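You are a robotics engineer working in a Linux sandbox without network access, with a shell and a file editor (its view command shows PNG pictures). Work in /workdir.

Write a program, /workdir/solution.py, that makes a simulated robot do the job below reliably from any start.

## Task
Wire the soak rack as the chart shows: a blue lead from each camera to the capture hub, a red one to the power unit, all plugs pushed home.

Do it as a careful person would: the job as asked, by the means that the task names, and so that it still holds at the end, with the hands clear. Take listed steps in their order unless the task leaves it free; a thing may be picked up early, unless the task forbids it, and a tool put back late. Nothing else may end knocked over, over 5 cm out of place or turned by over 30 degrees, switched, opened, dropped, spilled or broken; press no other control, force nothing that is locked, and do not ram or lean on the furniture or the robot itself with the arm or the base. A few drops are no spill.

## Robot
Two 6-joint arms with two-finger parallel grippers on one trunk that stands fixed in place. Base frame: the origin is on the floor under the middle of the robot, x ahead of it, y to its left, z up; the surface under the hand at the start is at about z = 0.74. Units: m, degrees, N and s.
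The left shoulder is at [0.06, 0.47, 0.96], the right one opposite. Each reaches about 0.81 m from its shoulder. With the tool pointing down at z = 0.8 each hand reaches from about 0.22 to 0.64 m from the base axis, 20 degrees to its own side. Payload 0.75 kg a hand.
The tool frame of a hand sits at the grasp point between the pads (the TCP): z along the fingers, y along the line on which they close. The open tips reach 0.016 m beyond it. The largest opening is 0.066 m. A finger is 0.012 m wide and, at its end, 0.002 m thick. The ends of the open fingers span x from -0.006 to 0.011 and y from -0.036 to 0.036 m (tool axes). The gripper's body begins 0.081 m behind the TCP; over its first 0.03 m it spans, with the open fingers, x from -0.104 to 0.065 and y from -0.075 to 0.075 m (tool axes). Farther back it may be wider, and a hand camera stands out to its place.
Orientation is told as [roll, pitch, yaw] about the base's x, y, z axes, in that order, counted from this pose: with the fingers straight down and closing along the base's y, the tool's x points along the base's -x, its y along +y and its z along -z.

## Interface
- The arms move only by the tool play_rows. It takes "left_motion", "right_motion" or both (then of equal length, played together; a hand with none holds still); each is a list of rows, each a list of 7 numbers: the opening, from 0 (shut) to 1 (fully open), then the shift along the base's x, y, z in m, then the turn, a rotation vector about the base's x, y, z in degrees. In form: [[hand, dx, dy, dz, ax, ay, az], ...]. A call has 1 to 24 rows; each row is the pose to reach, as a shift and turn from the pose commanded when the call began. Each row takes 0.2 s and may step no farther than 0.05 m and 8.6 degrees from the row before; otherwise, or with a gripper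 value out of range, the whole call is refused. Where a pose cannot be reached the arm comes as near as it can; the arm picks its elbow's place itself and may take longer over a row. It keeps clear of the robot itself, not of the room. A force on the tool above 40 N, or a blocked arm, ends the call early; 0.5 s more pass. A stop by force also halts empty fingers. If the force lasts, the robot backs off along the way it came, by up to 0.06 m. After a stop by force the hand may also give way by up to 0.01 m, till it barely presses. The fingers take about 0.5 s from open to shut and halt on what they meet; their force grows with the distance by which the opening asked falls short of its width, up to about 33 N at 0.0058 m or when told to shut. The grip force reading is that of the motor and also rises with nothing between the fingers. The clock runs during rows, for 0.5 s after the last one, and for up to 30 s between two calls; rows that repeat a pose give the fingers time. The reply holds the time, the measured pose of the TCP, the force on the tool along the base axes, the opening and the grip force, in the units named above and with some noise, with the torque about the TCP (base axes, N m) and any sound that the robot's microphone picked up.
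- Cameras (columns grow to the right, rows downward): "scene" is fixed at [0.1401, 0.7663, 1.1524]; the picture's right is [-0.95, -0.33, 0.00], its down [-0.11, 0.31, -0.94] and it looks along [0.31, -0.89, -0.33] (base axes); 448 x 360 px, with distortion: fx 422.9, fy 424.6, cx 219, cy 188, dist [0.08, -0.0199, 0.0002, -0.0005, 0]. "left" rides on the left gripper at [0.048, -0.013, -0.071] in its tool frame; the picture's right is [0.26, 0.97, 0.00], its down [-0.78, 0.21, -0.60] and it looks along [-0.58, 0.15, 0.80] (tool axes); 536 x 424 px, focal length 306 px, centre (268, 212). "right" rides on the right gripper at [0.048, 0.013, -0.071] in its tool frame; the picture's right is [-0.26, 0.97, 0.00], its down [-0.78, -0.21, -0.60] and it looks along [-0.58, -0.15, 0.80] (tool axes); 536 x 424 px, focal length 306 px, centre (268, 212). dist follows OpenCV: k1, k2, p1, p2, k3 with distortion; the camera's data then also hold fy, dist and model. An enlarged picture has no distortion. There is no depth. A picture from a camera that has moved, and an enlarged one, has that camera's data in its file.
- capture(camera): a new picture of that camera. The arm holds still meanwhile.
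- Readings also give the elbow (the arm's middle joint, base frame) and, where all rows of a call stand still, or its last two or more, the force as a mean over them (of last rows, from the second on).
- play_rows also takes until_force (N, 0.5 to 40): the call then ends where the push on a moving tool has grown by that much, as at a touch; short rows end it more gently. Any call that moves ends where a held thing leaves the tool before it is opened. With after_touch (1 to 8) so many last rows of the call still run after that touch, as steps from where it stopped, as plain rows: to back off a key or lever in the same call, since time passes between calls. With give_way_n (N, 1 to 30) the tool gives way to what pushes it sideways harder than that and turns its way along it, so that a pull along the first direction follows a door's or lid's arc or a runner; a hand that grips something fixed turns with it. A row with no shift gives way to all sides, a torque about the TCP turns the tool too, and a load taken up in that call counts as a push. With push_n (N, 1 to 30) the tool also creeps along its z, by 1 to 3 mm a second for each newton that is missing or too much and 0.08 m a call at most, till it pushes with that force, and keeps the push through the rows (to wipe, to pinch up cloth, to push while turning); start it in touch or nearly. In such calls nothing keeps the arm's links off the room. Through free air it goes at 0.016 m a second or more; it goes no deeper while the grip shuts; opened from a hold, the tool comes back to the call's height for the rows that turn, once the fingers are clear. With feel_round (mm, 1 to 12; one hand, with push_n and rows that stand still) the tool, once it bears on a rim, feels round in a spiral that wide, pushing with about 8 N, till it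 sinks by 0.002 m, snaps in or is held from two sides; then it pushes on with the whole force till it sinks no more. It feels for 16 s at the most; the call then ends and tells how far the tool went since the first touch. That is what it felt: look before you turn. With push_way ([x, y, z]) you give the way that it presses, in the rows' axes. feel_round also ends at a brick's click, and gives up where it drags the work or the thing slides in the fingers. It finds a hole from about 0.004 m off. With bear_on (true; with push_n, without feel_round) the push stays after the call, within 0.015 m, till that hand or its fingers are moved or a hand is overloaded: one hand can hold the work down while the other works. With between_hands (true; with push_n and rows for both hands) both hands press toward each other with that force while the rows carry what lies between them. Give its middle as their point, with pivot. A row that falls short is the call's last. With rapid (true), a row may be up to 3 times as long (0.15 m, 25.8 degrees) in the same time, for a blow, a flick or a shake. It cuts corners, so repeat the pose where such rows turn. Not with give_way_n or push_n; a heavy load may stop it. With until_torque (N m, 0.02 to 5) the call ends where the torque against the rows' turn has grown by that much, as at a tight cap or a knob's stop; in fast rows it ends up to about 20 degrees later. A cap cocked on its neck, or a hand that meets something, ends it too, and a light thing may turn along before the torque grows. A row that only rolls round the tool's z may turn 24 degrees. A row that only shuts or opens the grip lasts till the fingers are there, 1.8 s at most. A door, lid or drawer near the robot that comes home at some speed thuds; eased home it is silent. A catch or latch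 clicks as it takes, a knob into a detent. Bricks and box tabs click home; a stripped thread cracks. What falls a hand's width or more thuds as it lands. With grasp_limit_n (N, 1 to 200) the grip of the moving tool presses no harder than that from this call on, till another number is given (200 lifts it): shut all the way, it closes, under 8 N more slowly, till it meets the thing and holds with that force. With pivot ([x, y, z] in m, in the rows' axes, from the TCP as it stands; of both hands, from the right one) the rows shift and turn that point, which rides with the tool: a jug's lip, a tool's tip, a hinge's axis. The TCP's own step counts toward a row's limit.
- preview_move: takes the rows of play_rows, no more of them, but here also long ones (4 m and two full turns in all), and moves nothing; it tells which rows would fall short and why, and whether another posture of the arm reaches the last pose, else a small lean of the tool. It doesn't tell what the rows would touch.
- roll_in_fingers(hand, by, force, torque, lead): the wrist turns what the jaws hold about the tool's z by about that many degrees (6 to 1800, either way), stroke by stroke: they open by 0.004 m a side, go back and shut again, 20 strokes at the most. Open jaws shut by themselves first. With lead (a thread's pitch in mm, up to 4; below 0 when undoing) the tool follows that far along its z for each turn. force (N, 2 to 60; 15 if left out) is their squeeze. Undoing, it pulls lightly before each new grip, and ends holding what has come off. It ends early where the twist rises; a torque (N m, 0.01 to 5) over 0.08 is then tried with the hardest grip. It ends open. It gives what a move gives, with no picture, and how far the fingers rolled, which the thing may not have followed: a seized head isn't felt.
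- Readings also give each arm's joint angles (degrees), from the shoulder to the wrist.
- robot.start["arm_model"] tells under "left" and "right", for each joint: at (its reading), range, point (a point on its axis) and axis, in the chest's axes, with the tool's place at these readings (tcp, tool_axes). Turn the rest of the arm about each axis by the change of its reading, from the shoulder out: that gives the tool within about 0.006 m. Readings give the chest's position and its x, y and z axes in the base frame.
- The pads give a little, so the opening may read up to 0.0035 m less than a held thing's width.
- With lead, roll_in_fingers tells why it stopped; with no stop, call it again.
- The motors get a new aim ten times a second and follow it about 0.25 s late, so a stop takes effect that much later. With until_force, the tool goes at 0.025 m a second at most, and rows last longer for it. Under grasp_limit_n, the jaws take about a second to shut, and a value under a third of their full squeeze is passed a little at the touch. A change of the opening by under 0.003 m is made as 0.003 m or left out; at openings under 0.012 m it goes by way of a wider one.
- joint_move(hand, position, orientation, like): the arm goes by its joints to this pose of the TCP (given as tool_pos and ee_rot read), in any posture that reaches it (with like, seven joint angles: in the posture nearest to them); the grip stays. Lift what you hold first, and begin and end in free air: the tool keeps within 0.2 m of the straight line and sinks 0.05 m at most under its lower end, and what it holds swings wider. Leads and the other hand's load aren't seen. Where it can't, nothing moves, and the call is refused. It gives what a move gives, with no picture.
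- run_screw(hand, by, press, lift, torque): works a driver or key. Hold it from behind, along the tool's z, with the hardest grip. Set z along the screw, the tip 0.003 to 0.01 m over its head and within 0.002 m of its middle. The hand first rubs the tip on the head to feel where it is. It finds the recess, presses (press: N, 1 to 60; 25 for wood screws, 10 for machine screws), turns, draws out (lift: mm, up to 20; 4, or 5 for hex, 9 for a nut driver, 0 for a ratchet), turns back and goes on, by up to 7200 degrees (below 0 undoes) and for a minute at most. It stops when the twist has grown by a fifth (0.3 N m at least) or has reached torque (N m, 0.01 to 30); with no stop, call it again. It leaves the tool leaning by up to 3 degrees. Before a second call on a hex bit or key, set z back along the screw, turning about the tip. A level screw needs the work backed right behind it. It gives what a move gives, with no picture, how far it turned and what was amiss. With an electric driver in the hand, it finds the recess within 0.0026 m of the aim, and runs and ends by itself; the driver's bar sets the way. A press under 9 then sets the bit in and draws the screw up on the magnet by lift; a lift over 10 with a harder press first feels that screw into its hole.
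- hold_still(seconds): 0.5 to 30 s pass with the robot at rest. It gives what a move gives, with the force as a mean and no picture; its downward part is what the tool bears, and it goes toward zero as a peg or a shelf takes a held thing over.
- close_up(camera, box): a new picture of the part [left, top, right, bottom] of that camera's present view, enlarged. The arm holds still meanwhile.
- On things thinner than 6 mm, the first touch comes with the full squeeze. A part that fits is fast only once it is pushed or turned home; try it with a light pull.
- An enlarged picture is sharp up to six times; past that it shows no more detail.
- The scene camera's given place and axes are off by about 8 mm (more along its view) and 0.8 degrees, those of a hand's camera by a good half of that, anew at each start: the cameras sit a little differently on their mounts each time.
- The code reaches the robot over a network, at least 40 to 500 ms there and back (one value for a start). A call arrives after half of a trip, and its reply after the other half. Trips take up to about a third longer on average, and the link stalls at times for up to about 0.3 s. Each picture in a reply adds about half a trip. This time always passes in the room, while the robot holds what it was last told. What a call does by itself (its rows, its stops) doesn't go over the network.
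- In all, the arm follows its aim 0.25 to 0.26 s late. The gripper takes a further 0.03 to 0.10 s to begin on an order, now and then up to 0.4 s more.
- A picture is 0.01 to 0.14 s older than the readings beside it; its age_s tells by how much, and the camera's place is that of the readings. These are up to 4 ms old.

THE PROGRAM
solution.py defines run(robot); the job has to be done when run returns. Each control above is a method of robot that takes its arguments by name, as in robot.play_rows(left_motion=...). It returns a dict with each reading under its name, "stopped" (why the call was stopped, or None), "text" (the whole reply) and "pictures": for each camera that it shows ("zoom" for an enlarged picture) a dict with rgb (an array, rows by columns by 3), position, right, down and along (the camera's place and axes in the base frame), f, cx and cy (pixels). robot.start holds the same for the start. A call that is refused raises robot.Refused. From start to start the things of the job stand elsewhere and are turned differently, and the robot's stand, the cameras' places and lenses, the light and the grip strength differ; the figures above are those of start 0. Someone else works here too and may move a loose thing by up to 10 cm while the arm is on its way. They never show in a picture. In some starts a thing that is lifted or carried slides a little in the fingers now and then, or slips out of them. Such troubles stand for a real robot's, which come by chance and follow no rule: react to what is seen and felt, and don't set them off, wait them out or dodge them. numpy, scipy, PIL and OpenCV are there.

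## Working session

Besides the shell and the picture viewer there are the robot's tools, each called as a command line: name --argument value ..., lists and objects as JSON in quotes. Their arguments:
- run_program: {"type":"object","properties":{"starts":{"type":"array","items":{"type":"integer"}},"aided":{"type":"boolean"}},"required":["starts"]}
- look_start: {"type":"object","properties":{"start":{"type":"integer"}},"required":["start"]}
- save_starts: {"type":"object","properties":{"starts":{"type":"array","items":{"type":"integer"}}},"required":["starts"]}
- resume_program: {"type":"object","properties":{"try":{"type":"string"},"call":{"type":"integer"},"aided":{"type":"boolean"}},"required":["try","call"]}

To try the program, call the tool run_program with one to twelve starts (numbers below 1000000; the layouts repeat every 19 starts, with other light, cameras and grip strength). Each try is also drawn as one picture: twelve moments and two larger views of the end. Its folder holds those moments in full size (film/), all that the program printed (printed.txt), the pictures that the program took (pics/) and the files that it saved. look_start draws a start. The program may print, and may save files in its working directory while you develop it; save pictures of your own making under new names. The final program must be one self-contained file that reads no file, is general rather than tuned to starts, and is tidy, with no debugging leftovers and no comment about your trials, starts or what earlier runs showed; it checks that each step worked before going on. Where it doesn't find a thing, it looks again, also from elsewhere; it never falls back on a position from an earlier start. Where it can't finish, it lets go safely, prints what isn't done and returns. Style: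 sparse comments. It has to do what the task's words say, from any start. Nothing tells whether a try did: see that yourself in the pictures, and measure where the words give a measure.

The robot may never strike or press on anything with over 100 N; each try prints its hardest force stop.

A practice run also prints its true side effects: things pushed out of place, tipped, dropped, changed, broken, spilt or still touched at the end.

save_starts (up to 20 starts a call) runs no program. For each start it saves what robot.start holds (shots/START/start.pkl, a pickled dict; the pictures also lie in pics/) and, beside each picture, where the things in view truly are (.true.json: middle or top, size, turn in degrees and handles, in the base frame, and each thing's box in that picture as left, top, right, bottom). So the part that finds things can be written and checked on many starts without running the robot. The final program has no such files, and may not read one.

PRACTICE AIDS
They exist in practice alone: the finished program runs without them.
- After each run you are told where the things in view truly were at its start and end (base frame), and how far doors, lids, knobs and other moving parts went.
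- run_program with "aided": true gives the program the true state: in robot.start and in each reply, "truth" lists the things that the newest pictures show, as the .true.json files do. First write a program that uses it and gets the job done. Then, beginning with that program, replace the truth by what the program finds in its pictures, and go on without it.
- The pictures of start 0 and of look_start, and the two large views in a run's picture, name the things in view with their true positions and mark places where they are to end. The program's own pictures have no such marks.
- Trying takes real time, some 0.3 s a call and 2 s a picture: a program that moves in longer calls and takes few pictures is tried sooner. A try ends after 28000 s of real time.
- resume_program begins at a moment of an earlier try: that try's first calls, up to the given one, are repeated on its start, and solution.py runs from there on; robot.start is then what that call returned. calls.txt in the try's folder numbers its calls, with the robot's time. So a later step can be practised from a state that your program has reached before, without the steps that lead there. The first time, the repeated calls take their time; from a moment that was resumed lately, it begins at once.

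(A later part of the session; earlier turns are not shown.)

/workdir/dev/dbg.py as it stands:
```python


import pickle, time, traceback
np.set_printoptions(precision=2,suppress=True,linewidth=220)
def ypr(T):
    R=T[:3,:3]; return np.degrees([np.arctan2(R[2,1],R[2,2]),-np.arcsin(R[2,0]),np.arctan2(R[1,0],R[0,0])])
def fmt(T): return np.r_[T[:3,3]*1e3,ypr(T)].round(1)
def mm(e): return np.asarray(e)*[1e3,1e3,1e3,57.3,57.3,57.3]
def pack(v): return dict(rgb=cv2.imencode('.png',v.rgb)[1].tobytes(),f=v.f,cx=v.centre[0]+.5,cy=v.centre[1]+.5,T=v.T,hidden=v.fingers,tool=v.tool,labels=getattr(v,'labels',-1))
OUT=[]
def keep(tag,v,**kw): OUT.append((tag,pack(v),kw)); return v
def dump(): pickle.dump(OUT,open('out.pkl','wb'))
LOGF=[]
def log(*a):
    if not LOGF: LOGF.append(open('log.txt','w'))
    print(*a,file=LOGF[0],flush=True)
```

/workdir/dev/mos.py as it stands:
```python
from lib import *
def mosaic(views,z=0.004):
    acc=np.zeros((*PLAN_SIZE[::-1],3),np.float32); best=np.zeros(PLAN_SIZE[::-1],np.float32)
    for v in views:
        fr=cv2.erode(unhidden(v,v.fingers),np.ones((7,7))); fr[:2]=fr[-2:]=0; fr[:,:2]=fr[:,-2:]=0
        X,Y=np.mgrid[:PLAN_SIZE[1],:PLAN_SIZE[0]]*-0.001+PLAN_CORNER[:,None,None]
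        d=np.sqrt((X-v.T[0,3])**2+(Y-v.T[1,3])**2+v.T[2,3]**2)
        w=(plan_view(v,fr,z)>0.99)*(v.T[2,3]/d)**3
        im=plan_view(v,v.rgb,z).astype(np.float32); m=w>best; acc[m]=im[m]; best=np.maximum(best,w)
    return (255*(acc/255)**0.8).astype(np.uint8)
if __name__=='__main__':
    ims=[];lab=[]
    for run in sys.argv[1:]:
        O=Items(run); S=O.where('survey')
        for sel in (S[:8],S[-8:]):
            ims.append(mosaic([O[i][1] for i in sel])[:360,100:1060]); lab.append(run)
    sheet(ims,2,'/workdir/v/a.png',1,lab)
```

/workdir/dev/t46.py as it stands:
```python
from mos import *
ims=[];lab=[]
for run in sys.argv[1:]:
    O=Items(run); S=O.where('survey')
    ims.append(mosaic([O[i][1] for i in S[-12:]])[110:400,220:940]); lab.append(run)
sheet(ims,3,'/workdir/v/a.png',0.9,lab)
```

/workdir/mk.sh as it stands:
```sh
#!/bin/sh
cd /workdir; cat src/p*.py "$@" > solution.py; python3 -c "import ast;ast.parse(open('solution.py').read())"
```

View /workdir/v/a.png

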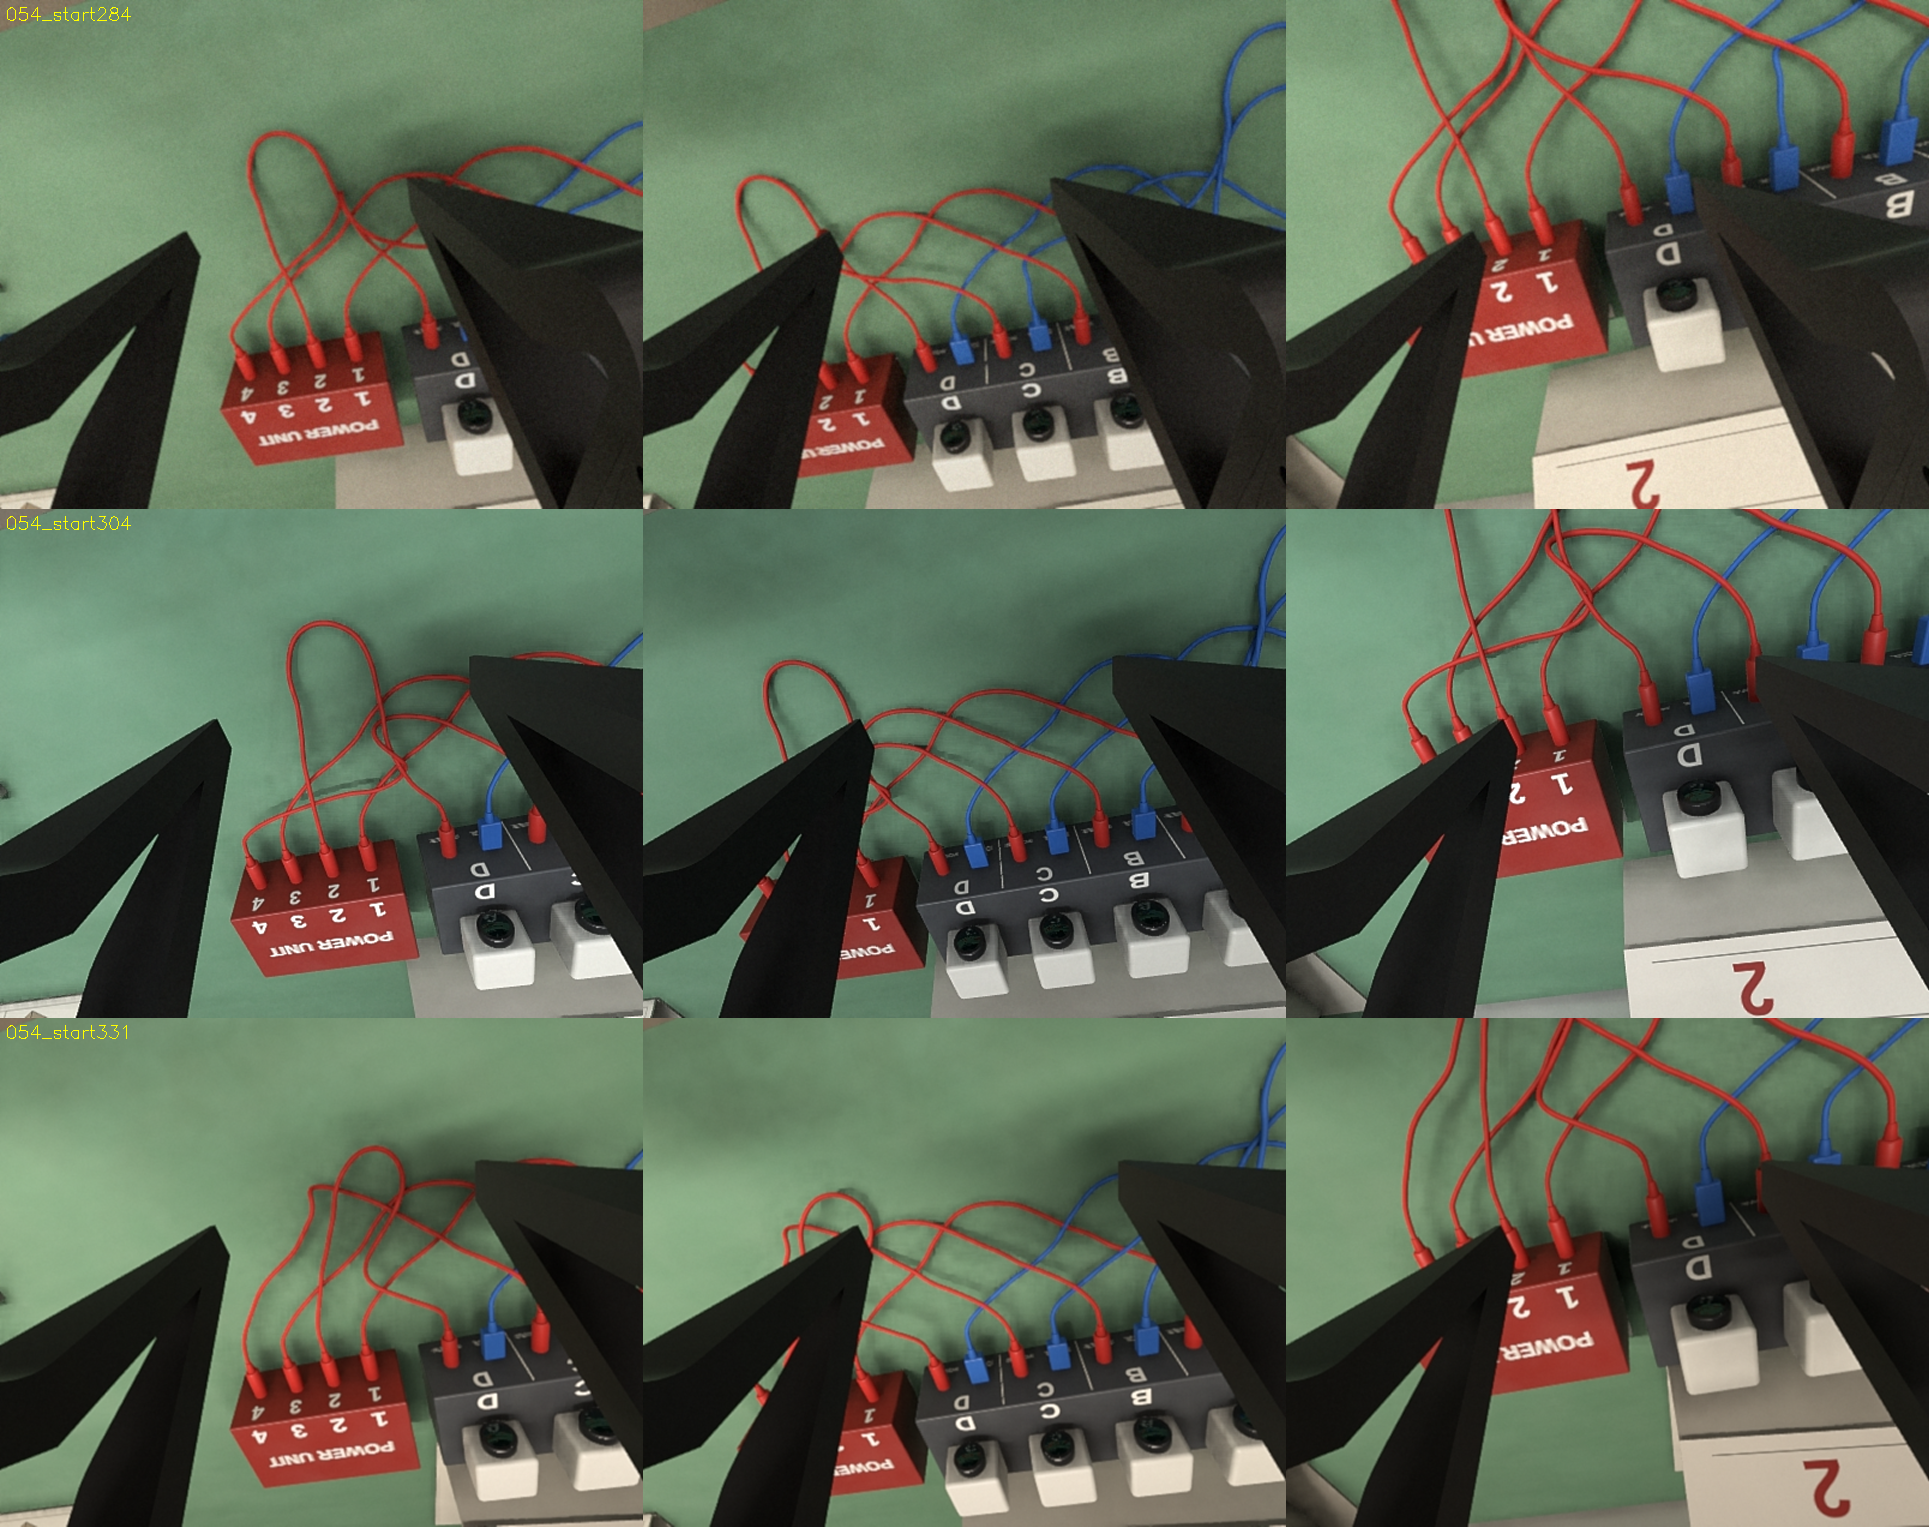

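```bash
cd /workdir; ./mk.sh dev/dbg.py; python3 - <<'E'
import random
random.seed(5)
order=[6,8,17,18,12,0,1,3,5,7,9,10, 11,14,15,16,2,4,13,6,8,17,18,12]
s=[random.randrange(60,52000)*19+k for k in order]
print(s[:12]); print(s[12:])
E
```

```text
[776764, 319208, 924804, 447582, 860883, 922431, 813030, 661127, 37245, 580932, 967356, 311249]
[809240, 65716, 196456, 142117, 464077, 585204, 308174, 475253, 678213, 128115, 715805, 311612]
```

run_program --starts '[776764,319208,924804,447582,860883,922431,813030,661127,37245,580932,967356,311249]'

```text
start 776764: the program ran to its end; ended at 2485 s after 1242 calls; force stops 1, the hardest at 40 N; side effects: none; picture: runs/056_start776764/film.png
truly, at the start (base frame, m): data lead middle [0.388, 0.276, 0.744]; data plug middle [0.493, 0.328, 0.745], turned -74.0 degrees; data plug middle [0.504, 0.281, 0.745], turned -76.0 degrees; data lead middle [0.359, 0.248, 0.742]; data plug middle [0.47, 0.212, 0.745], turned -117.0 degrees; data plug middle [0.445, 0.171, 0.745], turned -115.0 degrees; data lead middle [0.297, 0.057, 0.743]; data plug middle [0.4, 0.113, 0.745], turned -73.0 degrees; data plug middle [0.412, 0.066, 0.745], turned -71.0 degrees; data lead middle [0.367, 0.025, 0.744]; data plug middle [0.484, 0.047, 0.745], turned -91.0 degrees; data plug middle [0.478, 0.0, 0.745], turned -96.0 degrees; power lead middle [0.36, -0.046, 0.745]; power plug middle [0.473, -0.067, 0.746], turned -112.0 degrees; power plug middle [0.457, -0.112, 0.746], turned -113.0 degrees; power lead middle [0.273, -0.163, 0.742]
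truly, at the end (base frame, m): data lead middle [0.408, 0.109, 0.757]; data plug middle [0.519, 0.163, 0.772], turned -90.0 degrees; data plug middle [0.519, 0.062, 0.772], turned -90.0 degrees; data lead middle [0.427, 0.117, 0.757]; data plug middle [0.519, 0.231, 0.772], turned -90.0 degrees; data plug middle [0.519, -0.008, 0.772], turned -90.0 degrees; data lead middle [0.437, 0.059, 0.753]; data plug middle [0.519, 0.197, 0.772], turned -90.0 degrees; data plug middle [0.519, -0.078, 0.772], turned -90.0 degrees; data lead middle [0.448, -0.019, 0.757]; data plug middle [0.519, 0.129, 0.772], turned -90.0 degrees; data plug middle [0.519, -0.148, 0.772], turned -90.0 degrees; power lead middle [0.458, -0.091, 0.763]; power plug middle [0.519, 0.028, 0.772], turned -89.0 degrees; power plug middle [0.519, -0.248, 0.771], turned -91.0 degrees; power lead middle [0.434, -0.177, 0.759]
Trouble with the blue plug for hub port 2: the fingers came down on something
Trouble with the blue plug for camera B: the right arm stopped in row 3 (right hand): the force on the tool passed its limit at 40 N (the readings are from after the stop); the commanded pose is now the measured one
Trouble with the red plug for power unit port 4: it is not right home
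All the plugs are home.

start 319208: the program ran to its end; ended at 1891 s after 1265 calls; force stops 2, the hardest at 40 N; side effects: none; picture: runs/056_start319208/film.png
truly, at the start (base frame, m): data lead middle [0.338, 0.394, 0.742]; data plug middle [0.453, 0.372, 0.745], turned -113.0 degrees; data plug middle [0.434, 0.328, 0.745], turned -113.0 degrees; data lead middle [0.36, 0.221, 0.742]; data plug middle [0.469, 0.261, 0.745], turned -82.0 degrees; data plug middle [0.476, 0.213, 0.745], turned -82.0 degrees; data lead middle [0.355, 0.148, 0.742]; data plug middle [0.47, 0.167, 0.745], turned -93.0 degrees; data plug middle [0.468, 0.119, 0.745], turned -93.0 degrees; data lead middle [0.321, 0.075, 0.742]; data plug middle [0.437, 0.08, 0.745], turned -99.0 degrees; data plug middle [0.429, 0.033, 0.745], turned -99.0 degrees; power lead middle [0.353, -0.101, 0.742]; power plug middle [0.451, -0.038, 0.746], turned -73.0 degrees; power plug middle [0.468, -0.082, 0.746], turned -70.0 degrees; power lead middle [0.342, -0.121, 0.745]
truly, at the end (base frame, m): data lead middle [0.408, 0.159, 0.756]; data plug middle [0.519, 0.213, 0.772], turned -90.0 degrees; data plug middle [0.519, 0.112, 0.772], turned -90.0 degrees; data lead middle [0.424, 0.163, 0.755]; data plug middle [0.519, 0.281, 0.772], turned -90.0 degrees; data plug middle [0.519, 0.042, 0.772], turned -90.0 degrees; data lead middle [0.436, 0.113, 0.756]; data plug middle [0.519, 0.247, 0.772], turned -90.0 degrees; data plug middle [0.519, -0.028, 0.772], turned -90.0 degrees; data lead middle [0.435, 0.041, 0.755]; data plug middle [0.519, 0.179, 0.772], turned -90.0 degrees; data plug middle [0.519, -0.098, 0.772], turned -90.0 degrees; power lead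 middle [0.435, -0.058, 0.754]; power plug middle [0.519, 0.078, 0.772], turned -90.0 degrees; power plug middle [0.519, -0.199, 0.772], turned -90.0 degrees; power lead middle [0.434, -0.129, 0.756]
All the plugs are home.

start 924804: the program ran to its end; ended at 1897 s after 1178 calls; force stops 1, the hardest at 40 N; side effects: none; picture: runs/056_start924804/film.png
truly, at the start (base frame, m): data lead middle [0.362, 0.377, 0.742]; data plug middle [0.477, 0.358, 0.745], turned -112.0 degrees; data plug middle [0.459, 0.313, 0.745], turned -112.0 degrees; data lead middle [0.273, 0.139, 0.742]; data plug middle [0.38, 0.185, 0.745], turned -79.0 degrees; data plug middle [0.389, 0.137, 0.745], turned -79.0 degrees; data lead middle [0.368, 0.164, 0.743]; data plug middle [0.483, 0.179, 0.745], turned -98.0 degrees; data plug middle [0.476, 0.132, 0.745], turned -98.0 degrees; data lead middle [0.31, 0.041, 0.742]; data plug middle [0.424, 0.064, 0.745], turned -90.0 degrees; data plug middle [0.424, 0.016, 0.745], turned -91.0 degrees; power lead middle [0.333, -0.024, 0.742]; power plug middle [0.45, -0.026, 0.746], turned -103.0 degrees; power plug middle [0.439, -0.073, 0.746], turned -103.0 degrees; power lead middle [0.333, -0.13, 0.742]
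truly, at the end (base frame, m): data lead middle [0.408, 0.16, 0.756]; data plug middle [0.519, 0.213, 0.772], turned -90.0 degrees; data plug middle [0.519, 0.112, 0.772], turned -90.0 degrees; data lead middle [0.435, 0.112, 0.756]; data plug middle [0.519, 0.247, 0.772], turned -90.0 degrees; data plug middle [0.519, -0.028, 0.772], turned -90.0 degrees; data lead middle [0.423, 0.161, 0.755]; data plug middle [0.519, 0.281, 0.772], turned -90.0 degrees; data plug middle [0.519, 0.042, 0.772], turned -90.0 degrees; data lead middle [0.435, 0.04, 0.754]; data plug middle [0.519, 0.179, 0.772], turned -89.0 degrees; data plug middle [0.519, -0.098, 0.772], turned -90.0 degrees; power lead middle [0.435, -0.06, 0.754]; power plug middle [0.519, 0.078, 0.772], turned -90.0 degrees; power plug middle [0.519, -0.199, 0.772], turned -90.0 degrees; power lead middle [0.434, -0.128, 0.755]
All the plugs are home.

start 447582: the program ran to its end; ended at 2063 s after 1142 calls; force stops 1, the hardest at 40 N; side effects: none; picture: runs/056_start447582/film.png
truly, at the start (base frame, m): data lead middle [0.303, 0.303, 0.742]; data plug middle [0.417, 0.281, 0.745], turned -113.0 degrees; data plug middle [0.398, 0.237, 0.745], turned -113.0 degrees; data lead middle [0.275, 0.188, 0.742]; data plug middle [0.391, 0.183, 0.745], turned -104.0 degrees; data plug middle [0.379, 0.137, 0.745], turned -104.0 degrees; data lead middle [0.367, 0.11, 0.742]; data plug middle [0.482, 0.138, 0.745], turned -117.0 degrees; data plug middle [0.46, 0.095, 0.745], turned -117.0 degrees; data lead middle [0.365, 0.029, 0.742]; data plug middle [0.482, 0.053, 0.745], turned -86.0 degrees; data plug middle [0.476, 0.006, 0.745], turned -89.0 degrees; power lead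 middle [0.36, -0.047, 0.742]; power plug middle [0.477, -0.057, 0.746], turned -105.0 degrees; power plug middle [0.461, -0.102, 0.746], turned -110.0 degrees; power lead middle [0.325, -0.213, 0.742]
truly, at the end (base frame, m): data lead middle [0.408, 0.109, 0.756]; data plug middle [0.519, 0.163, 0.772], turned -90.0 degrees; data plug middle [0.519, 0.062, 0.772], turned -90.0 degrees; data lead middle [0.426, 0.115, 0.756]; data plug middle [0.519, 0.231, 0.772], turned -90.0 degrees; data plug middle [0.519, -0.008, 0.772], turned -90.0 degrees; data lead middle [0.443, 0.052, 0.756]; data plug middle [0.519, 0.197, 0.772], turned -90.0 degrees; data plug middle [0.519, -0.078, 0.772], turned -90.0 degrees; data lead middle [0.435, -0.009, 0.754]; data plug middle [0.519, 0.129, 0.772], turned -90.0 degrees; data plug middle [0.519, -0.148, 0.772], turned -90.0 degrees; power lead middle [0.434, -0.111, 0.755]; power plug middle [0.519, 0.028, 0.772], turned -90.0 degrees; power plug middle [0.519, -0.249, 0.772], turned -90.0 degrees; power lead middle [0.433, -0.179, 0.755]
All the plugs are home.

start 860883: the program ran to its end; ended at 1844 s after 1090 calls; force stops 0; side effects: none; picture: runs/056_start860883/film.png
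truly, at the start (base frame, m): data lead middle [0.324, 0.334, 0.743]; data plug middle [0.432, 0.375, 0.745], turned -82.0 degrees; data plug middle [0.44, 0.328, 0.745], turned -82.0 degrees; data lead middle [0.296, 0.289, 0.743]; data plug middle [0.407, 0.245, 0.745], turned -116.0 degrees; data plug middle [0.375, 0.21, 0.745], turned -125.0 degrees; data lead middle [0.339, 0.186, 0.742]; data plug middle [0.447, 0.144, 0.745], turned -123.0 degrees; data plug middle [0.421, 0.104, 0.745], turned -123.0 degrees; data lead middle [0.339, 0.047, 0.742]; data plug middle [0.455, 0.057, 0.745], turned -97.0 degrees; data plug middle [0.449, 0.009, 0.745], turned -97.0 degrees; power lead middle [0.355, -0.024, 0.742]; power plug middle [0.472, -0.031, 0.746], turned -105.0 degrees; power plug middle [0.459, -0.077, 0.746], turned -105.0 degrees; power lead middle [0.319, -0.21, 0.742]
truly, at the end (base frame, m): data lead middle [0.419, 0.173, 0.762]; data plug middle [0.519, 0.213, 0.772], turned -90.0 degrees; data plug middle [0.519, 0.112, 0.772], turned -90.0 degrees; data lead middle [0.439, 0.151, 0.76]; data plug middle [0.519, 0.281, 0.772], turned -90.0 degrees; data plug middle [0.519, 0.042, 0.772], turned -90.0 degrees; data lead middle [0.436, 0.111, 0.755]; data plug middle [0.519, 0.247, 0.772], turned -90.0 degrees; data plug middle [0.519, -0.028, 0.772], turned -90.0 degrees; data lead middle [0.435, 0.04, 0.753]; data plug middle [0.519, 0.179, 0.772], turned -90.0 degrees; data plug middle [0.519, -0.098, 0.772], turned -90.0 degrees; power lead middle [0.434, -0.06, 0.754]; power plug middle [0.519, 0.078, 0.772], turned -89.0 degrees; power plug middle [0.519, -0.199, 0.772], turned -91.0 degrees; power lead middle [0.434, -0.129, 0.756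]
All the plugs are home.

start 922431: the program ran to its end; ended at 1674 s after 1084 calls; force stops 0; side effects: none; picture: runs/056_start922431/film.png
truly, at the start (base frame, m): data lead middle [0.278, 0.262, 0.742]; data plug middle [0.391, 0.294, 0.745], turned -85.0 degrees; data plug middle [0.393, 0.246, 0.745], turned -86.0 degrees; data lead middle [0.304, 0.198, 0.743]; data plug middle [0.42, 0.201, 0.745], turned -100.0 degrees; data plug middle [0.412, 0.154, 0.745], turned -101.0 degrees; data lead middle [0.298, 0.092, 0.742]; data plug middle [0.414, 0.105, 0.745], turned -96.0 degrees; data plug middle [0.409, 0.057, 0.745], turned -96.0 degrees; data lead middle [0.352, -0.014, 0.742]; data plug middle [0.464, 0.018, 0.745], turned -86.0 degrees; data plug middle [0.467, -0.03, 0.745], turned -86.0 degrees; power lead middle [0.311, -0.1, 0.742]; power plug middle [0.426, -0.081, 0.746], turned -92.0 degrees; power plug middle [0.424, -0.129, 0.746], turned -92.0 degrees; power lead middle [0.289, -0.199, 0.742]
truly, at the end (base frame, m): data lead middle [0.408, 0.109, 0.756]; data plug middle [0.519, 0.163, 0.772], turned -90.0 degrees; data plug middle [0.519, 0.062, 0.772], turned -90.0 degrees; data lead middle [0.426, 0.116, 0.756]; data plug middle [0.519, 0.231, 0.772], turned -90.0 degrees; data plug middle [0.519, -0.008, 0.772], turned -90.0 degrees; data lead middle [0.435, 0.061, 0.755]; data plug middle [0.519, 0.197, 0.772], turned -90.0 degrees; data plug middle [0.519, -0.078, 0.772], turned -90.0 degrees; data lead middle [0.435, -0.008, 0.753]; data plug middle [0.519, 0.129, 0.772], turned -90.0 degrees; data plug middle [0.519, -0.148, 0.772], turned -90.0 degrees; power lead middle [0.435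, -0.109, 0.753]; power plug middle [0.519, 0.028, 0.772], turned -90.0 degrees; power plug middle [0.519, -0.249, 0.772], turned -90.0 degrees; power lead middle [0.433, -0.179, 0.755]
All the plugs are home.

start 813030: the program ran to its end; ended at 2148 s after 1214 calls; force stops 3, the hardest at 40 N; side effects: none; picture: runs/056_start813030/film.png
truly, at the start (base frame, m): data lead middle [0.308, 0.276, 0.742]; data plug middle [0.397, 0.351, 0.745], turned -62.0 degrees; data plug middle [0.419, 0.308, 0.745], turned -62.0 degrees; data lead middle [0.307, 0.203, 0.744]; data plug middle [0.421, 0.239, 0.745], turned -80.0 degrees; data plug middle [0.42, 0.193, 0.745], turned -84.0 degrees; data lead middle [0.336, 0.153, 0.743]; data plug middle [0.453, 0.149, 0.745], turned -101.0 degrees; data plug middle [0.44, 0.103, 0.745], turned -104.0 degrees; data lead middle [0.345, 0.025, 0.742]; data plug middle [0.457, 0.055, 0.745], turned -87.0 degrees; data plug middle [0.46, 0.007, 0.745], turned -87.0 degrees; power lead middle [0.307, -0.053, 0.742]; power plug middle [0.422, -0.036, 0.746], turned -93.0 degrees; power plug middle [0.419, -0.083, 0.746], turned -93.0 degrees; power lead middle [0.366, -0.118, 0.742]
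truly, at the end (base frame, m): data lead middle [0.408, 0.159, 0.756]; data plug middle [0.519, 0.213, 0.772], turned -90.0 degrees; data plug middle [0.519, 0.112, 0.772], turned -90.0 degrees; data lead middle [0.424, 0.162, 0.756]; data plug middle [0.519, 0.281, 0.772], turned -90.0 degrees; data plug middle [0.519, 0.042, 0.772], turned -90.0 degrees; data lead middle [0.435, 0.111, 0.756]; data plug middle [0.519, 0.247, 0.772], turned -90.0 degrees; data plug middle [0.519, -0.028, 0.772], turned -90.0 degrees; data lead middle [0.436, 0.042, 0.754]; data plug middle [0.519, 0.179, 0.772], turned -90.0 degrees; data plug middle [0.519, -0.098, 0.772], turned -90.0 degrees; power lead middle [0.434, -0.06, 0.754]; power plug middle [0.519, 0.078, 0.772], turned -90.0 degrees; power plug middle [0.519, -0.199, 0.772], turned -90.0 degrees; power lead middle [0.434, -0.133, 0.756]
Trouble with the red plug for camera B: the right arm stopped in row 2 (right hand): the force on the tool passed its limit at 40 N (the readings are from after the stop); the commanded pose is now the measured one
All the plugs are home.

start 661127: the program ran to its end; ended at 1858 s after 1243 calls; force stops 0; side effects: none; picture: runs/056_start661127/film.png
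truly, at the start (base frame, m): data lead middle [0.383, 0.301, 0.742]; data plug middle [0.495, 0.335, 0.745], turned -85.0 degrees; data plug middle [0.499, 0.287, 0.745], turned -85.0 degrees; data lead middle [0.374, 0.225, 0.742]; data plug middle [0.49, 0.229, 0.745], turned -100.0 degrees; data plug middle [0.482, 0.182, 0.745], turned -100.0 degrees; data lead middle [0.297, 0.104, 0.743]; data plug middle [0.418, 0.087, 0.745], turned -110.0 degrees; data plug middle [0.39, 0.043, 0.745], turned -106.0 degrees; data lead middle [0.364, 0.049, 0.742]; data plug middle [0.48, 0.039, 0.745], turned -107.0 degrees; data plug middle [0.466, -0.007, 0.745], turned -107.0 degrees; power lead middle [0.357, -0.121, 0.743]; power plug middle [0.459, -0.064, 0.746], turned -71.0 degrees; power plug middle [0.472, -0.108, 0.746], turned -79.0 degrees; power lead middle [0.336, -0.178, 0.743]
truly, at the end (base frame, m): data lead middle [0.408, 0.11, 0.756]; data plug middle [0.519, 0.163, 0.772], turned -90.0 degrees; data plug middle [0.519, 0.062, 0.772], turned -90.0 degrees; data lead middle [0.425, 0.115, 0.755]; data plug middle [0.519, 0.231, 0.772], turned -90.0 degrees; data plug middle [0.519, -0.008, 0.772], turned -90.0 degrees; data lead middle [0.434, 0.062, 0.755]; data plug middle [0.519, 0.197, 0.772], turned -90.0 degrees; data plug middle [0.519, -0.078, 0.772], turned -90.0 degrees; data lead middle [0.434, -0.01, 0.752]; data plug middle [0.519, 0.129, 0.771], turned -90.0 degrees; data plug middle [0.519, -0.148, 0.772], turned -90.0 degrees; power lead middle [0.436, -0.111, 0.755]; power plug middle [0.519, 0.028, 0.772], turned -90.0 degrees; power plug middle [0.519, -0.249, 0.772], turned -90.0 degrees; power lead middle [0.433, -0.178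, 0.756]
Trouble with the blue plug for camera C: it could not be made out in the fingers
All the plugs are home.

start 37245: the program ran to its end; ended at 1955 s after 1140 calls; force stops 1, the hardest at 40 N; side effects: none; picture: runs/056_start37245/film.png
truly, at the start (base frame, m): data lead middle [0.269, 0.266, 0.742]; data plug middle [0.385, 0.251, 0.745], turned -109.0 degrees; data plug middle [0.369, 0.206, 0.745], turned -109.0 degrees; data lead middle [0.372, 0.105, 0.743]; data plug middle [0.477, 0.154, 0.745], turned -75.0 degrees; data plug middle [0.489, 0.108, 0.745], turned -76.0 degrees; data lead middle [0.367, 0.044, 0.742]; data plug middle [0.481, 0.064, 0.745], turned -88.0 degrees; data plug middle [0.48, 0.017, 0.745], turned -94.0 degrees; data lead middle [0.352, -0.082, 0.742]; data plug middle [0.463, -0.045, 0.745], turned -84.0 degrees; data plug middle [0.468, -0.093, 0.745], turned -84.0 degrees; power lead middle [0.341, -0.189, 0.742]; power plug middle [0.449, -0.141, 0.746], turned -74.0 degrees; power plug middle [0.453, -0.186, 0.746], turned -91.0 degrees; power lead middle [0.301, -0.247, 0.743]
truly, at the end (base frame, m): data lead middle [0.408, 0.059, 0.756]; data plug middle [0.519, 0.113, 0.772], turned -90.0 degrees; data plug middle [0.519, 0.012, 0.772], turned -90.0 degrees; data lead middle [0.425, 0.064, 0.756]; data plug middle [0.519, 0.181, 0.772], turned -90.0 degrees; data plug middle [0.519, -0.058, 0.772], turned -90.0 degrees; data lead middle [0.434, 0.007, 0.754]; data plug middle [0.519, 0.147, 0.772], turned -90.0 degrees; data plug middle [0.519, -0.128, 0.772], turned -90.0 degrees; data lead middle [0.436, -0.06, 0.754]; data plug middle [0.519, 0.079, 0.772],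 turned -90.0 degrees; data plug middle [0.519, -0.198, 0.772], turned -90.0 degrees; power lead middle [0.434, -0.158, 0.756]; power plug middle [0.519, -0.022, 0.772], turned -90.0 degrees; power plug middle [0.519, -0.299, 0.772], turned -90.0 degrees; power lead middle [0.433, -0.23, 0.756]
All the plugs are home.

start 580932: the program ran to its end; ended at 1759 s after 1119 calls; force stops 1, the hardest at 40 N; side effects: none; picture: runs/056_start580932/film.png
truly, at the start (base frame, m): data lead middle [0.297, 0.265, 0.743]; data plug middle [0.379, 0.349, 0.745], turned -56.0 degrees; data plug middle [0.405, 0.307, 0.745], turned -55.0 degrees; data lead middle [0.368, 0.238, 0.743]; data plug middle [0.484, 0.247, 0.745], turned -99.0 degrees; data plug middle [0.477, 0.199, 0.745], turned -99.0 degrees; data lead middle [0.357, 0.139, 0.742]; data plug middle [0.473, 0.149, 0.745], turned -97.0 degrees; data plug middle [0.467, 0.101, 0.745], turned -97.0 degrees; data lead middle [0.323, 0.034, 0.742]; data plug middle [0.438, 0.055, 0.745], turned -92.0 degrees; data plug middle [0.436, 0.007, 0.745], turned -92.0 degrees; power lead middle [0.349, -0.091, 0.742]; power plug middle [0.449, -0.031, 0.746], turned -71.0 degrees; power plug middle [0.464, -0.076, 0.746], turned -76.0 degrees; power lead middle [0.324, -0.134, 0.743]
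truly, at the end (base frame, m): data lead middle [0.416, 0.159, 0.759]; data plug middle [0.519, 0.213, 0.772], turned 90.0 degrees; data plug middle [0.519, 0.112, 0.772], turned 90.0 degrees; data lead middle [0.431, 0.152, 0.758]; data plug middle [0.519, 0.281, 0.772], turned -90.0 degrees; data plug middle [0.519, 0.042, 0.772], turned -90.0 degrees; data lead middle [0.436, 0.111, 0.756]; data plug middle [0.519, 0.247, 0.772], turned -90.0 degrees; data plug middle [0.519, -0.028, 0.772], turned -90.0 degrees; data lead middle [0.435, 0.04, 0.754]; data plug middle [0.519, 0.179, 0.772], turned -90.0 degrees; data plug middle [0.519, -0.098, 0.772], turned -90.0 degrees; power lead middle [0.434, -0.06, 0.754]; power plug middle [0.519, 0.078, 0.772], turned -90.0 degrees; power plug middle [0.519, -0.199, 0.772], turned -90.0 degrees; power lead middle [0.433, -0.129, 0.756]
All the plugs are home.

start 967356: the program ran to its end; ended at 1987 s after 1147 calls; force stops 0; side effects: none; picture: runs/056_start967356/film.png
truly, at the start (base frame, m): data lead middle [0.331, 0.314, 0.742]; data plug middle [0.438, 0.36, 0.745], turned -79.0 degrees; data plug middle [0.447, 0.313, 0.745], turned -79.0 degrees; data lead middle [0.363, 0.228, 0.742]; data plug middle [0.472, 0.269, 0.745], turned -81.0 degrees; data plug middle [0.479, 0.221, 0.745], turned -81.0 degrees; data lead middle [0.349, 0.134, 0.742]; data plug middle [0.46, 0.167, 0.745], turned -85.0 degrees; data plug middle [0.464, 0.12, 0.745], turned -85.0 degrees; data lead middle [0.37, 0.009, 0.743]; data plug middle [0.467, 0.075, 0.745], turned -67.0 degrees; data plug middle [0.484, 0.03, 0.745], turned -69.0 degrees; power lead middle [0.374, -0.062, 0.743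]; power plug middle [0.489, -0.049, 0.746], turned -90.0 degrees; power plug middle [0.487, -0.097, 0.746], turned -97.0 degrees; power lead middle [0.329, -0.192, 0.742]
truly, at the end (base frame, m): data lead middle [0.408, 0.159, 0.756]; data plug middle [0.519, 0.213, 0.772], turned -90.0 degrees; data plug middle [0.519, 0.112, 0.772], turned -90.0 degrees; data lead middle [0.424, 0.163, 0.756]; data plug middle [0.519, 0.281, 0.772], turned -90.0 degrees; data plug middle [0.519, 0.042, 0.772], turned -90.0 degrees; data lead middle [0.435, 0.111, 0.756]; data plug middle [0.519, 0.247, 0.772], turned -90.0 degrees; data plug middle [0.519, -0.028, 0.772], turned -90.0 degrees; data lead middle [0.435, 0.041, 0.753]; data plug middle [0.519, 0.179, 0.772], turned -90.0 degrees; data plug middle [0.519, -0.098, 0.772], turned -90.0 degrees; power lead middle [0.434, -0.062, 0.755]; power plug middle [0.519, 0.078, 0.772], turned -90.0 degrees; power plug middle [0.519, -0.199, 0.772], turned -91.0 degrees; power lead middle [0.433, -0.129, 0.756]
All the plugs are home.

start 311249: the program ran to its end; ended at 1829 s after 1112 calls; force stops 0; side effects: none; picture: runs/056_start311249/film.png
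truly, at the start (base frame, m): data lead middle [0.301, 0.379, 0.742]; data plug middle [0.416, 0.399, 0.745], turned -92.0 degrees; data plug middle [0.414, 0.351, 0.745], turned -92.0 degrees; data lead middle [0.273, 0.205, 0.742]; data plug middle [0.363, 0.279, 0.745], turned -63.0 degrees; data plug middle [0.385, 0.236, 0.745], turned -63.0 degrees; data lead middle [0.37, 0.202, 0.745]; data plug middle [0.485, 0.199, 0.745], turned -105.0 degrees; data plug middle [0.473, 0.152, 0.745], turned -105.0 degrees; data lead middle [0.371, 0.079, 0.742]; data plug middle [0.479, 0.097, 0.745], turned -81.0 degrees; data plug middle [0.487, 0.05, 0.745], turned -81.0 degrees; power lead middle [0.309, 0.034, 0.742]; power plug middle [0.42, 0.044, 0.746], turned -96.0 degrees; power plug middle [0.423, -0.002, 0.746], turned -99.0 degrees; power lead middle [0.325, -0.026, 0.744]
truly, at the end (base frame, m): data lead middle [0.408, 0.21, 0.757]; data plug middle [0.519, 0.263, 0.772], turned -90.0 degrees; data plug middle [0.519, 0.162, 0.772], turned -90.0 degrees; data lead middle [0.424, 0.212, 0.756]; data plug middle [0.519, 0.331, 0.772], turned -90.0 degrees; data plug middle [0.519, 0.092, 0.772], turned -90.0 degrees; data lead middle [0.432, 0.158, 0.757]; data plug middle [0.519, 0.297, 0.772], turned -90.0 degrees; data plug middle [0.519, 0.022, 0.772], turned -90.0 degrees; data lead middle [0.435, 0.097, 0.754]; data plug middle [0.519, 0.229, 0.772], turned -90.0 degrees; data plug middle [0.519, -0.048, 0.772], turned -90.0 degrees; power lead middle [0.434, -0.01, 0.754]; power plug middle [0.519, 0.128, 0.772], turned -89.0 degrees; power lead middle [0.434, -0.083, 0.756]; power plug middle [0.519, 0.058, 0.772], turned -89.0 degrees
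All the plugs are home.
```

```bash
cd /workdir; grep -nE "^==|moved|relay|heard|FAILED|STOP|home|close " runs/056_start580932/log.txt | cut -c1-160 | sed -n 1,170p
```

```text
5:== tidy blue plug [-41.  207.4   4.7   0.5   0.3  -8.5] [-170.  197.    5.    0.   -0.    0.] t 108.4 pic 13
6:  close [-41.3 207.1   3.9   0.4   0.7  -8.7] 0.99 True
13:== tidy blue plug [-34.1 255.    4.2   0.8   0.2  -8.6] [-170.  243.    5.    0.   -0.    0.] t 145.0 pic 16
14:  close [-35.1 254.6   4.    0.1   0.3  -7.7] 0.99 True
21:== tidy blue plug [-51.8 109.7   5.2   0.1   0.1  -6.8] [-170.  107.    5.    0.   -0.    0.] t 178.5 pic 20
22:  close [-51.6 109.7   3.6   0.6   1.4  -6.8] 0.98 True
29:== tidy blue plug [-45.8 157.5   4.5   1.1  -0.1  -6.9] [-170.  153.    5.    0.   -0.    0.] t 208.8 pic 23
30:  close [-46.1 157.4   4.4   1.9   0.1  -6.8] 0.99 True
37:  moved red plug [-69.5 -16.3   5.7  -0.    0.5  19. ] [-84.3 -22.    5.7  -0.3   0.5  19.2] 0.54
38:== tidy blue plug [-82.1  17.5   4.6   1.8   0.4  -0.6] [-170.   17.    5.    0.   -0.    0.] t 244.0 pic 27
39:  moved red plug [-84.3 -22.    5.7  -0.3   0.5  19.2] [-69.3 -16.7   5.1  -0.1   0.6  18.9] 1.0
40:  close [-82.2  17.    4.2   1.3   1.   -1.5] 0.99 True
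47:== tidy blue plug [-80.7  65.2   4.2   0.9   0.6  -1.5] [-170.   63.    5.    0.   -0.    0.] t 274.8 pic 30
48:  close [-81.1  65.1   4.4   2.2  -0.6  -2. ] 0.99 True
55:== tidy red plug [-69.5 -16.7   5.5  -0.1   0.6  19.1] [-170.  -27.    6.    0.   -0.    0.] t 307.7 pic 34
56:  close [-70.  -16.3   6.4  -2.7  -1.4  19.2] 0.98 True
63:== tidy red plug [-54.3 -62.6   5.1  -0.6   0.6  13.7] [-170.  -73.    6.    0.   -0.    0.] t 349.2 pic 37
64:  close [-54.6 -62.2   6.3  -3.8  -1.6  14.5] 0.98 True
71:== tidy red plug [  18.3 -411.3    5.7   -0.     0.4  -28.1] [-170. -393.    6.    0.   -0.    0.] t 384.2 pic 41
72:  close [  18.  -411.3    5.3    4.3   -0.5  -28.3] 0.98 True
79:== tidy red plug [  41.1 -368.6    5.4   -0.4    0.1  -28.2] [-170. -347.    6.    0.   -0.    0.] t 415.7 pic 44
80:  close [  41.  -369.     5.5   -2.9   -0.7  -28.1] 0.98 True
87:== tidy red plug [ -89.3 -269.5    5.9    0.     0.4  -18.2] [-170. -253.    6.    0.   -0.    0.] t 450.8 pic 48
88:  close [ -90.3 -268.7    4.9   -1.4   -0.5  -26.7] 0.98 True
95:== tidy red plug [ -74.5 -223.3    5.2   -0.7    0.2  -18.7] [-170. -207.    6.    0.   -0.    0.] t 482.6 pic 51
96:  close [ -75.3 -223.4    4.6    2.9   -0.5  -17.4] 0.98 True
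103:== tidy red plug [ -90.4 -178.4    5.9    0.     0.3  -13.2] [-170. -163.    6.    0.   -0.    0.] t 517.7 pic 55
104:  close [ -90.3 -178.5    4.6   -0.4   -0.6  -12.9] 0.98 True
111:== tidy red plug [ -80.1 -130.4    5.2   -0.3    0.1   -8.4] [-170. -117.    6.    0.   -0.    0.] t 546.0 pic 58
112:  close [ -80.6 -130.3    4.7   -0.7   -0.6   -8.2] 0.99 True
119:  moved red plug [-170. -347.    6.    0.   -0.    0.] [-154.  -371.9    5.7    0.    -0.1  -29.4] 1.0
136:== blue plug for camera D [-166.7   12.1    4.6    1.9    0.1  -21.8] t 615.1 pic 75
137:  close [-167.    11.8    3.8    0.8   -1.3  -21.9] 0.99 True
154:       ['heard: snap']
158:  home [ 0.5 -0.1 -0.   1.4  0.3  0. ] 1.0
159:== blue plug for hub port 4 [-168.2   59.1    4.4    3.9   -0.1  -12.5] t 678.5 pic 82
160:  close [-161.8   77.3    4.    -0.1    0.7   57.1] 1.0 True
178:       ['heard: snap']
182:  home [ 0.5  0.  -0.1 -0.9  0.3 -0.1] 1.0
183:== red plug for camera A [-172.1  -15.5    5.4   -0.4   -0.4   33.4] t 739.5 pic 89
184:  close [-171.8  -14.9    4.8    2.6    0.1   33.1] 0.98 True
201:       ['heard: snap']
205:  home [ 0.7 -0.2  0.2  0.2 -0.2  0.5] 1.0
206:== red plug for power unit port 1 [-166.2  -64.7    5.4   -0.2    0.5   25.6] t 806.3 pic 96
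207:  close [-162.3  -91.8    5.8    0.2   -2.5  -56.5] 0.98 True
224:       ['heard: snap']
228:  home [ 1.   0.1  0.1 -0.  -0.  -0.4] 0.98
229:== blue plug for hub port 2 [-167.6  151.8    4.7   -0.3    0.6  -12.3] t 865.8 pic 103
230:  close [-167.5  151.8    3.7    0.7    0.4  -12.1] 0.99 True
247:       ['heard: snap']
251:  home [ 0.4 -0.1 -0.1 -0.2  0.2 -0.1] 0.99
252:== blue plug for camera C [-167.5  102.8    3.7   -1.3    0.3  -20.4] t 919.2 pic 110
254:  close [-168.6   95.7    3.9    0.9    0.5  -58.1] 0.99 True
257:  relay left -20 0 0 False [-187.3   50.9    5.     0.    -0.    25. ]
262:== blue plug for camera C [-187.3   50.9    5.     0.    -0.    25. ] t 974.7 pic 115
263:  close [-187.4   36.     6.3   17.9   -0.   -21.6] 0.99 True
281:       ['heard: snap']
284:  home [ 0.5 -0.3 -0.1  1.9  0.4 -0. ] 0.98
285:== red plug for power unit port 3 [-165.  -165.6    5.6   -0.     0.9  -14.1] t 1033.9 pic 120
286:  close [-164.5 -165.5    4.5    0.9   -0.7  -13.8] 0.98 True
303:       ['heard: snap']
307:  home [ 0.7  0.   0.2  0.1 -0.2 -0.4] 1.0
308:== red plug for camera B [-169.3 -116.4    5.3   -0.3    0.5  -12. ] t 1085.5 pic 127
309:  close [-166.4  -96.6    5.4   -1.7   -1.7   57.8] 0.99 True
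326:       ['heard: snap']
328:      STOP stopped in row 5 (right hand): the force on the tool passed its limit at 40 N (the readings are from after the stop); the commanded pose is now t
331:  home [ 0.7  0.   0.3  0.4 -0.2 -0.2] 1.0
332:== blue plug for hub port 1 [-168.9  243.8    4.5   -0.3    0.2   -4.4] t 1143.3 pic 134
333:  close [-169.2  243.3    5.1    1.9   -1.5   -4.9] 0.99 True
350:       ['heard: snap']
354:  home [ 0.3  0.  -0.1 -0.4  0.2 -0.1] 1.0
355:== blue plug for camera B [-163.3  197.9    4.    -0.6    0.3  -19.2] t 1197.8 pic 141
356:  close [-162.4  199.     3.7   -0.1    1.1    0.9] 0.99 True
376:       ['heard: snap']
379:  home [ 0.2  0.2  0.  -1.   0.1 -0.1] 0.99
380:== red plug for power unit port 4 [-166.1 -257.5    5.6   -0.1    0.2  -13.4] t 1255.1 pic 147
381:  close [-166.5 -257.3    5.    -3.6   -0.1  -14.1] 0.99 True
398:       ['heard: snap']
402:  home [ 0.7  0.   0.2  0.1 -0.2 -0.3] 0.93
403:== red plug for camera C [-168.5 -207.8    5.2   -0.2    0.4   -4.7] t 1310.8 pic 152
404:  close [-165.6 -196.     5.8    0.4   -2.5   36.7] 0.98 True
421:       ['heard: snap']
425:  home [ 0.7  0.   0.3  0.4 -0.2 -0.4] 1.0
426:== blue plug for camera A [-114.5  328.4    4.2   -0.8    3.8   25.3] t 1362.1 pic 157
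428:  close [-114.5  328.4    4.2   -0.8    3.8   25.3] 0.0 False
429:  moved blue plug for camera A [-114.5  328.4    4.2   -0.8    3.8   25.3] [-128.6  305.5    4.8   -0.2    0.2   81.3] 0.75
430:  moved blue plug for hub port 3 [-143.9  364.6    4.7   -0.1    0.6   23.5] [-153.9  302.6    4.4    0.4    1.2   99.7] 0.81
431:  close [-129.1  305.9    5.    -0.4    1.6   80.5] 0.96 True
434:  relay left -20 0 0 True [-111.  330.    5.    0.   -0.    0.]
439:== blue plug for camera A [-111.  330.    5.    0.   -0.    0.] t 1458.2 pic 175
440:  close [-120.4  340.9    4.4   -0.3    0.3   30.7] 0.99 True
457:       ['heard: snap']
461:  home [ 0.5 -0.2 -0.1 -0.7  0.2 -0.1] 0.99
462:== blue plug for hub port 3 [-153.7  302.3    4.2    0.2   -0.4   99.5] t 1509.3 pic 180
463:  moved blue plug for hub port 3 [-153.7  302.3    4.2    0.2   -0.4   99.5] [-171.1  299.1    4.     0.1   -0.4  108. ] 1.0
464:  close [-170.8  298.9    4.5    0.7    0.2  107.8] 0.99 True
481:       ['heard: snap']
485:  home [ 0.3  0.  -0.  -0.4  0.2 -0.1] 1.0
486:== red plug for camera D [-147.9 -378.     5.7    0.1    0.   -43.5] t 1564.5 pic 185
487:  close [-148.  -378.4    4.3   -2.    -0.6  -43.5] 0.98 True
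505:       ['heard: snap']
509:  home [ 0.8  0.1  0.2  0.  -0.2 -0.1] 0.99
510:== red plug for power unit port 2 [-170.6 -404.6    5.     0.1    0.   -36.6] t 1620.9 pic 190
511:  close [-171.9 -403.7    4.9   -2.4   -1.9  -58. ] 0.98 True
528:       ['heard: snap']
532:  home [ 0.8  0.   0.3  0.1 -0.1 -0.1] 1.0
533:  home [ 0.6 -0.1 -0.2 -0.1 -0.1 -0.4] 1.0
534:  home [ 0.6 -0.1 -0.2  0.  -0.1 -0.5] 0.99
535:  home [ 0.7 -0.1 -0.1 -0.  -0.1 -0.2] 0.98
536:  home [ 0.6 -0.1 -0.2 -0.1 -0.1 -0.6] 0.99
537:  home [ 0.8 -0.  -0.1  0.  -0.1 -0.1] 0.99
538:  home [ 0.3 -0.  -0.1  1.1  0.1 -0.1] 0.99
539:  home [ 0.7  0.1  0.2  0.1 -0.2 -0.2] 1.0
540:  home [ 0.2 -0.3  0.   1.7  0.2 -0.1] 0.99
541:  home [ 1.   0.4  0.1 -0.1 -0.1 -0.2] 1.0
542:  home [ 0.4  0.1 -0.  -0.9  0.1 -0.1] 1.0
543:  home [ 0.7 -0.2  0.2  0.1 -0.1  0.5] 0.99
544:  home [ 0.4 -0.1 -0.2  0.6  0.1 -0.1] 0.98
545:  home [ 0.3  0.  -0.3  0.2 -0.  -0.1] 0.98
546:  home [ 0.3  0.1 -0.3  0.3 -0.1 -0.1] 0.98
547:  home [ 0.2 -0.1 -0.3  0.2 -0.  -0. ] 0.98
548:  home [ 0.2  0.  -0.3  0.4 -0.  -0.1] 0.99
```

```bash
cd /workdir/dev; OMP_NUM_THREADS=1 python3 t46.py $(cd ../runs; ls -d 056_*)
```

```text
(no output)
```

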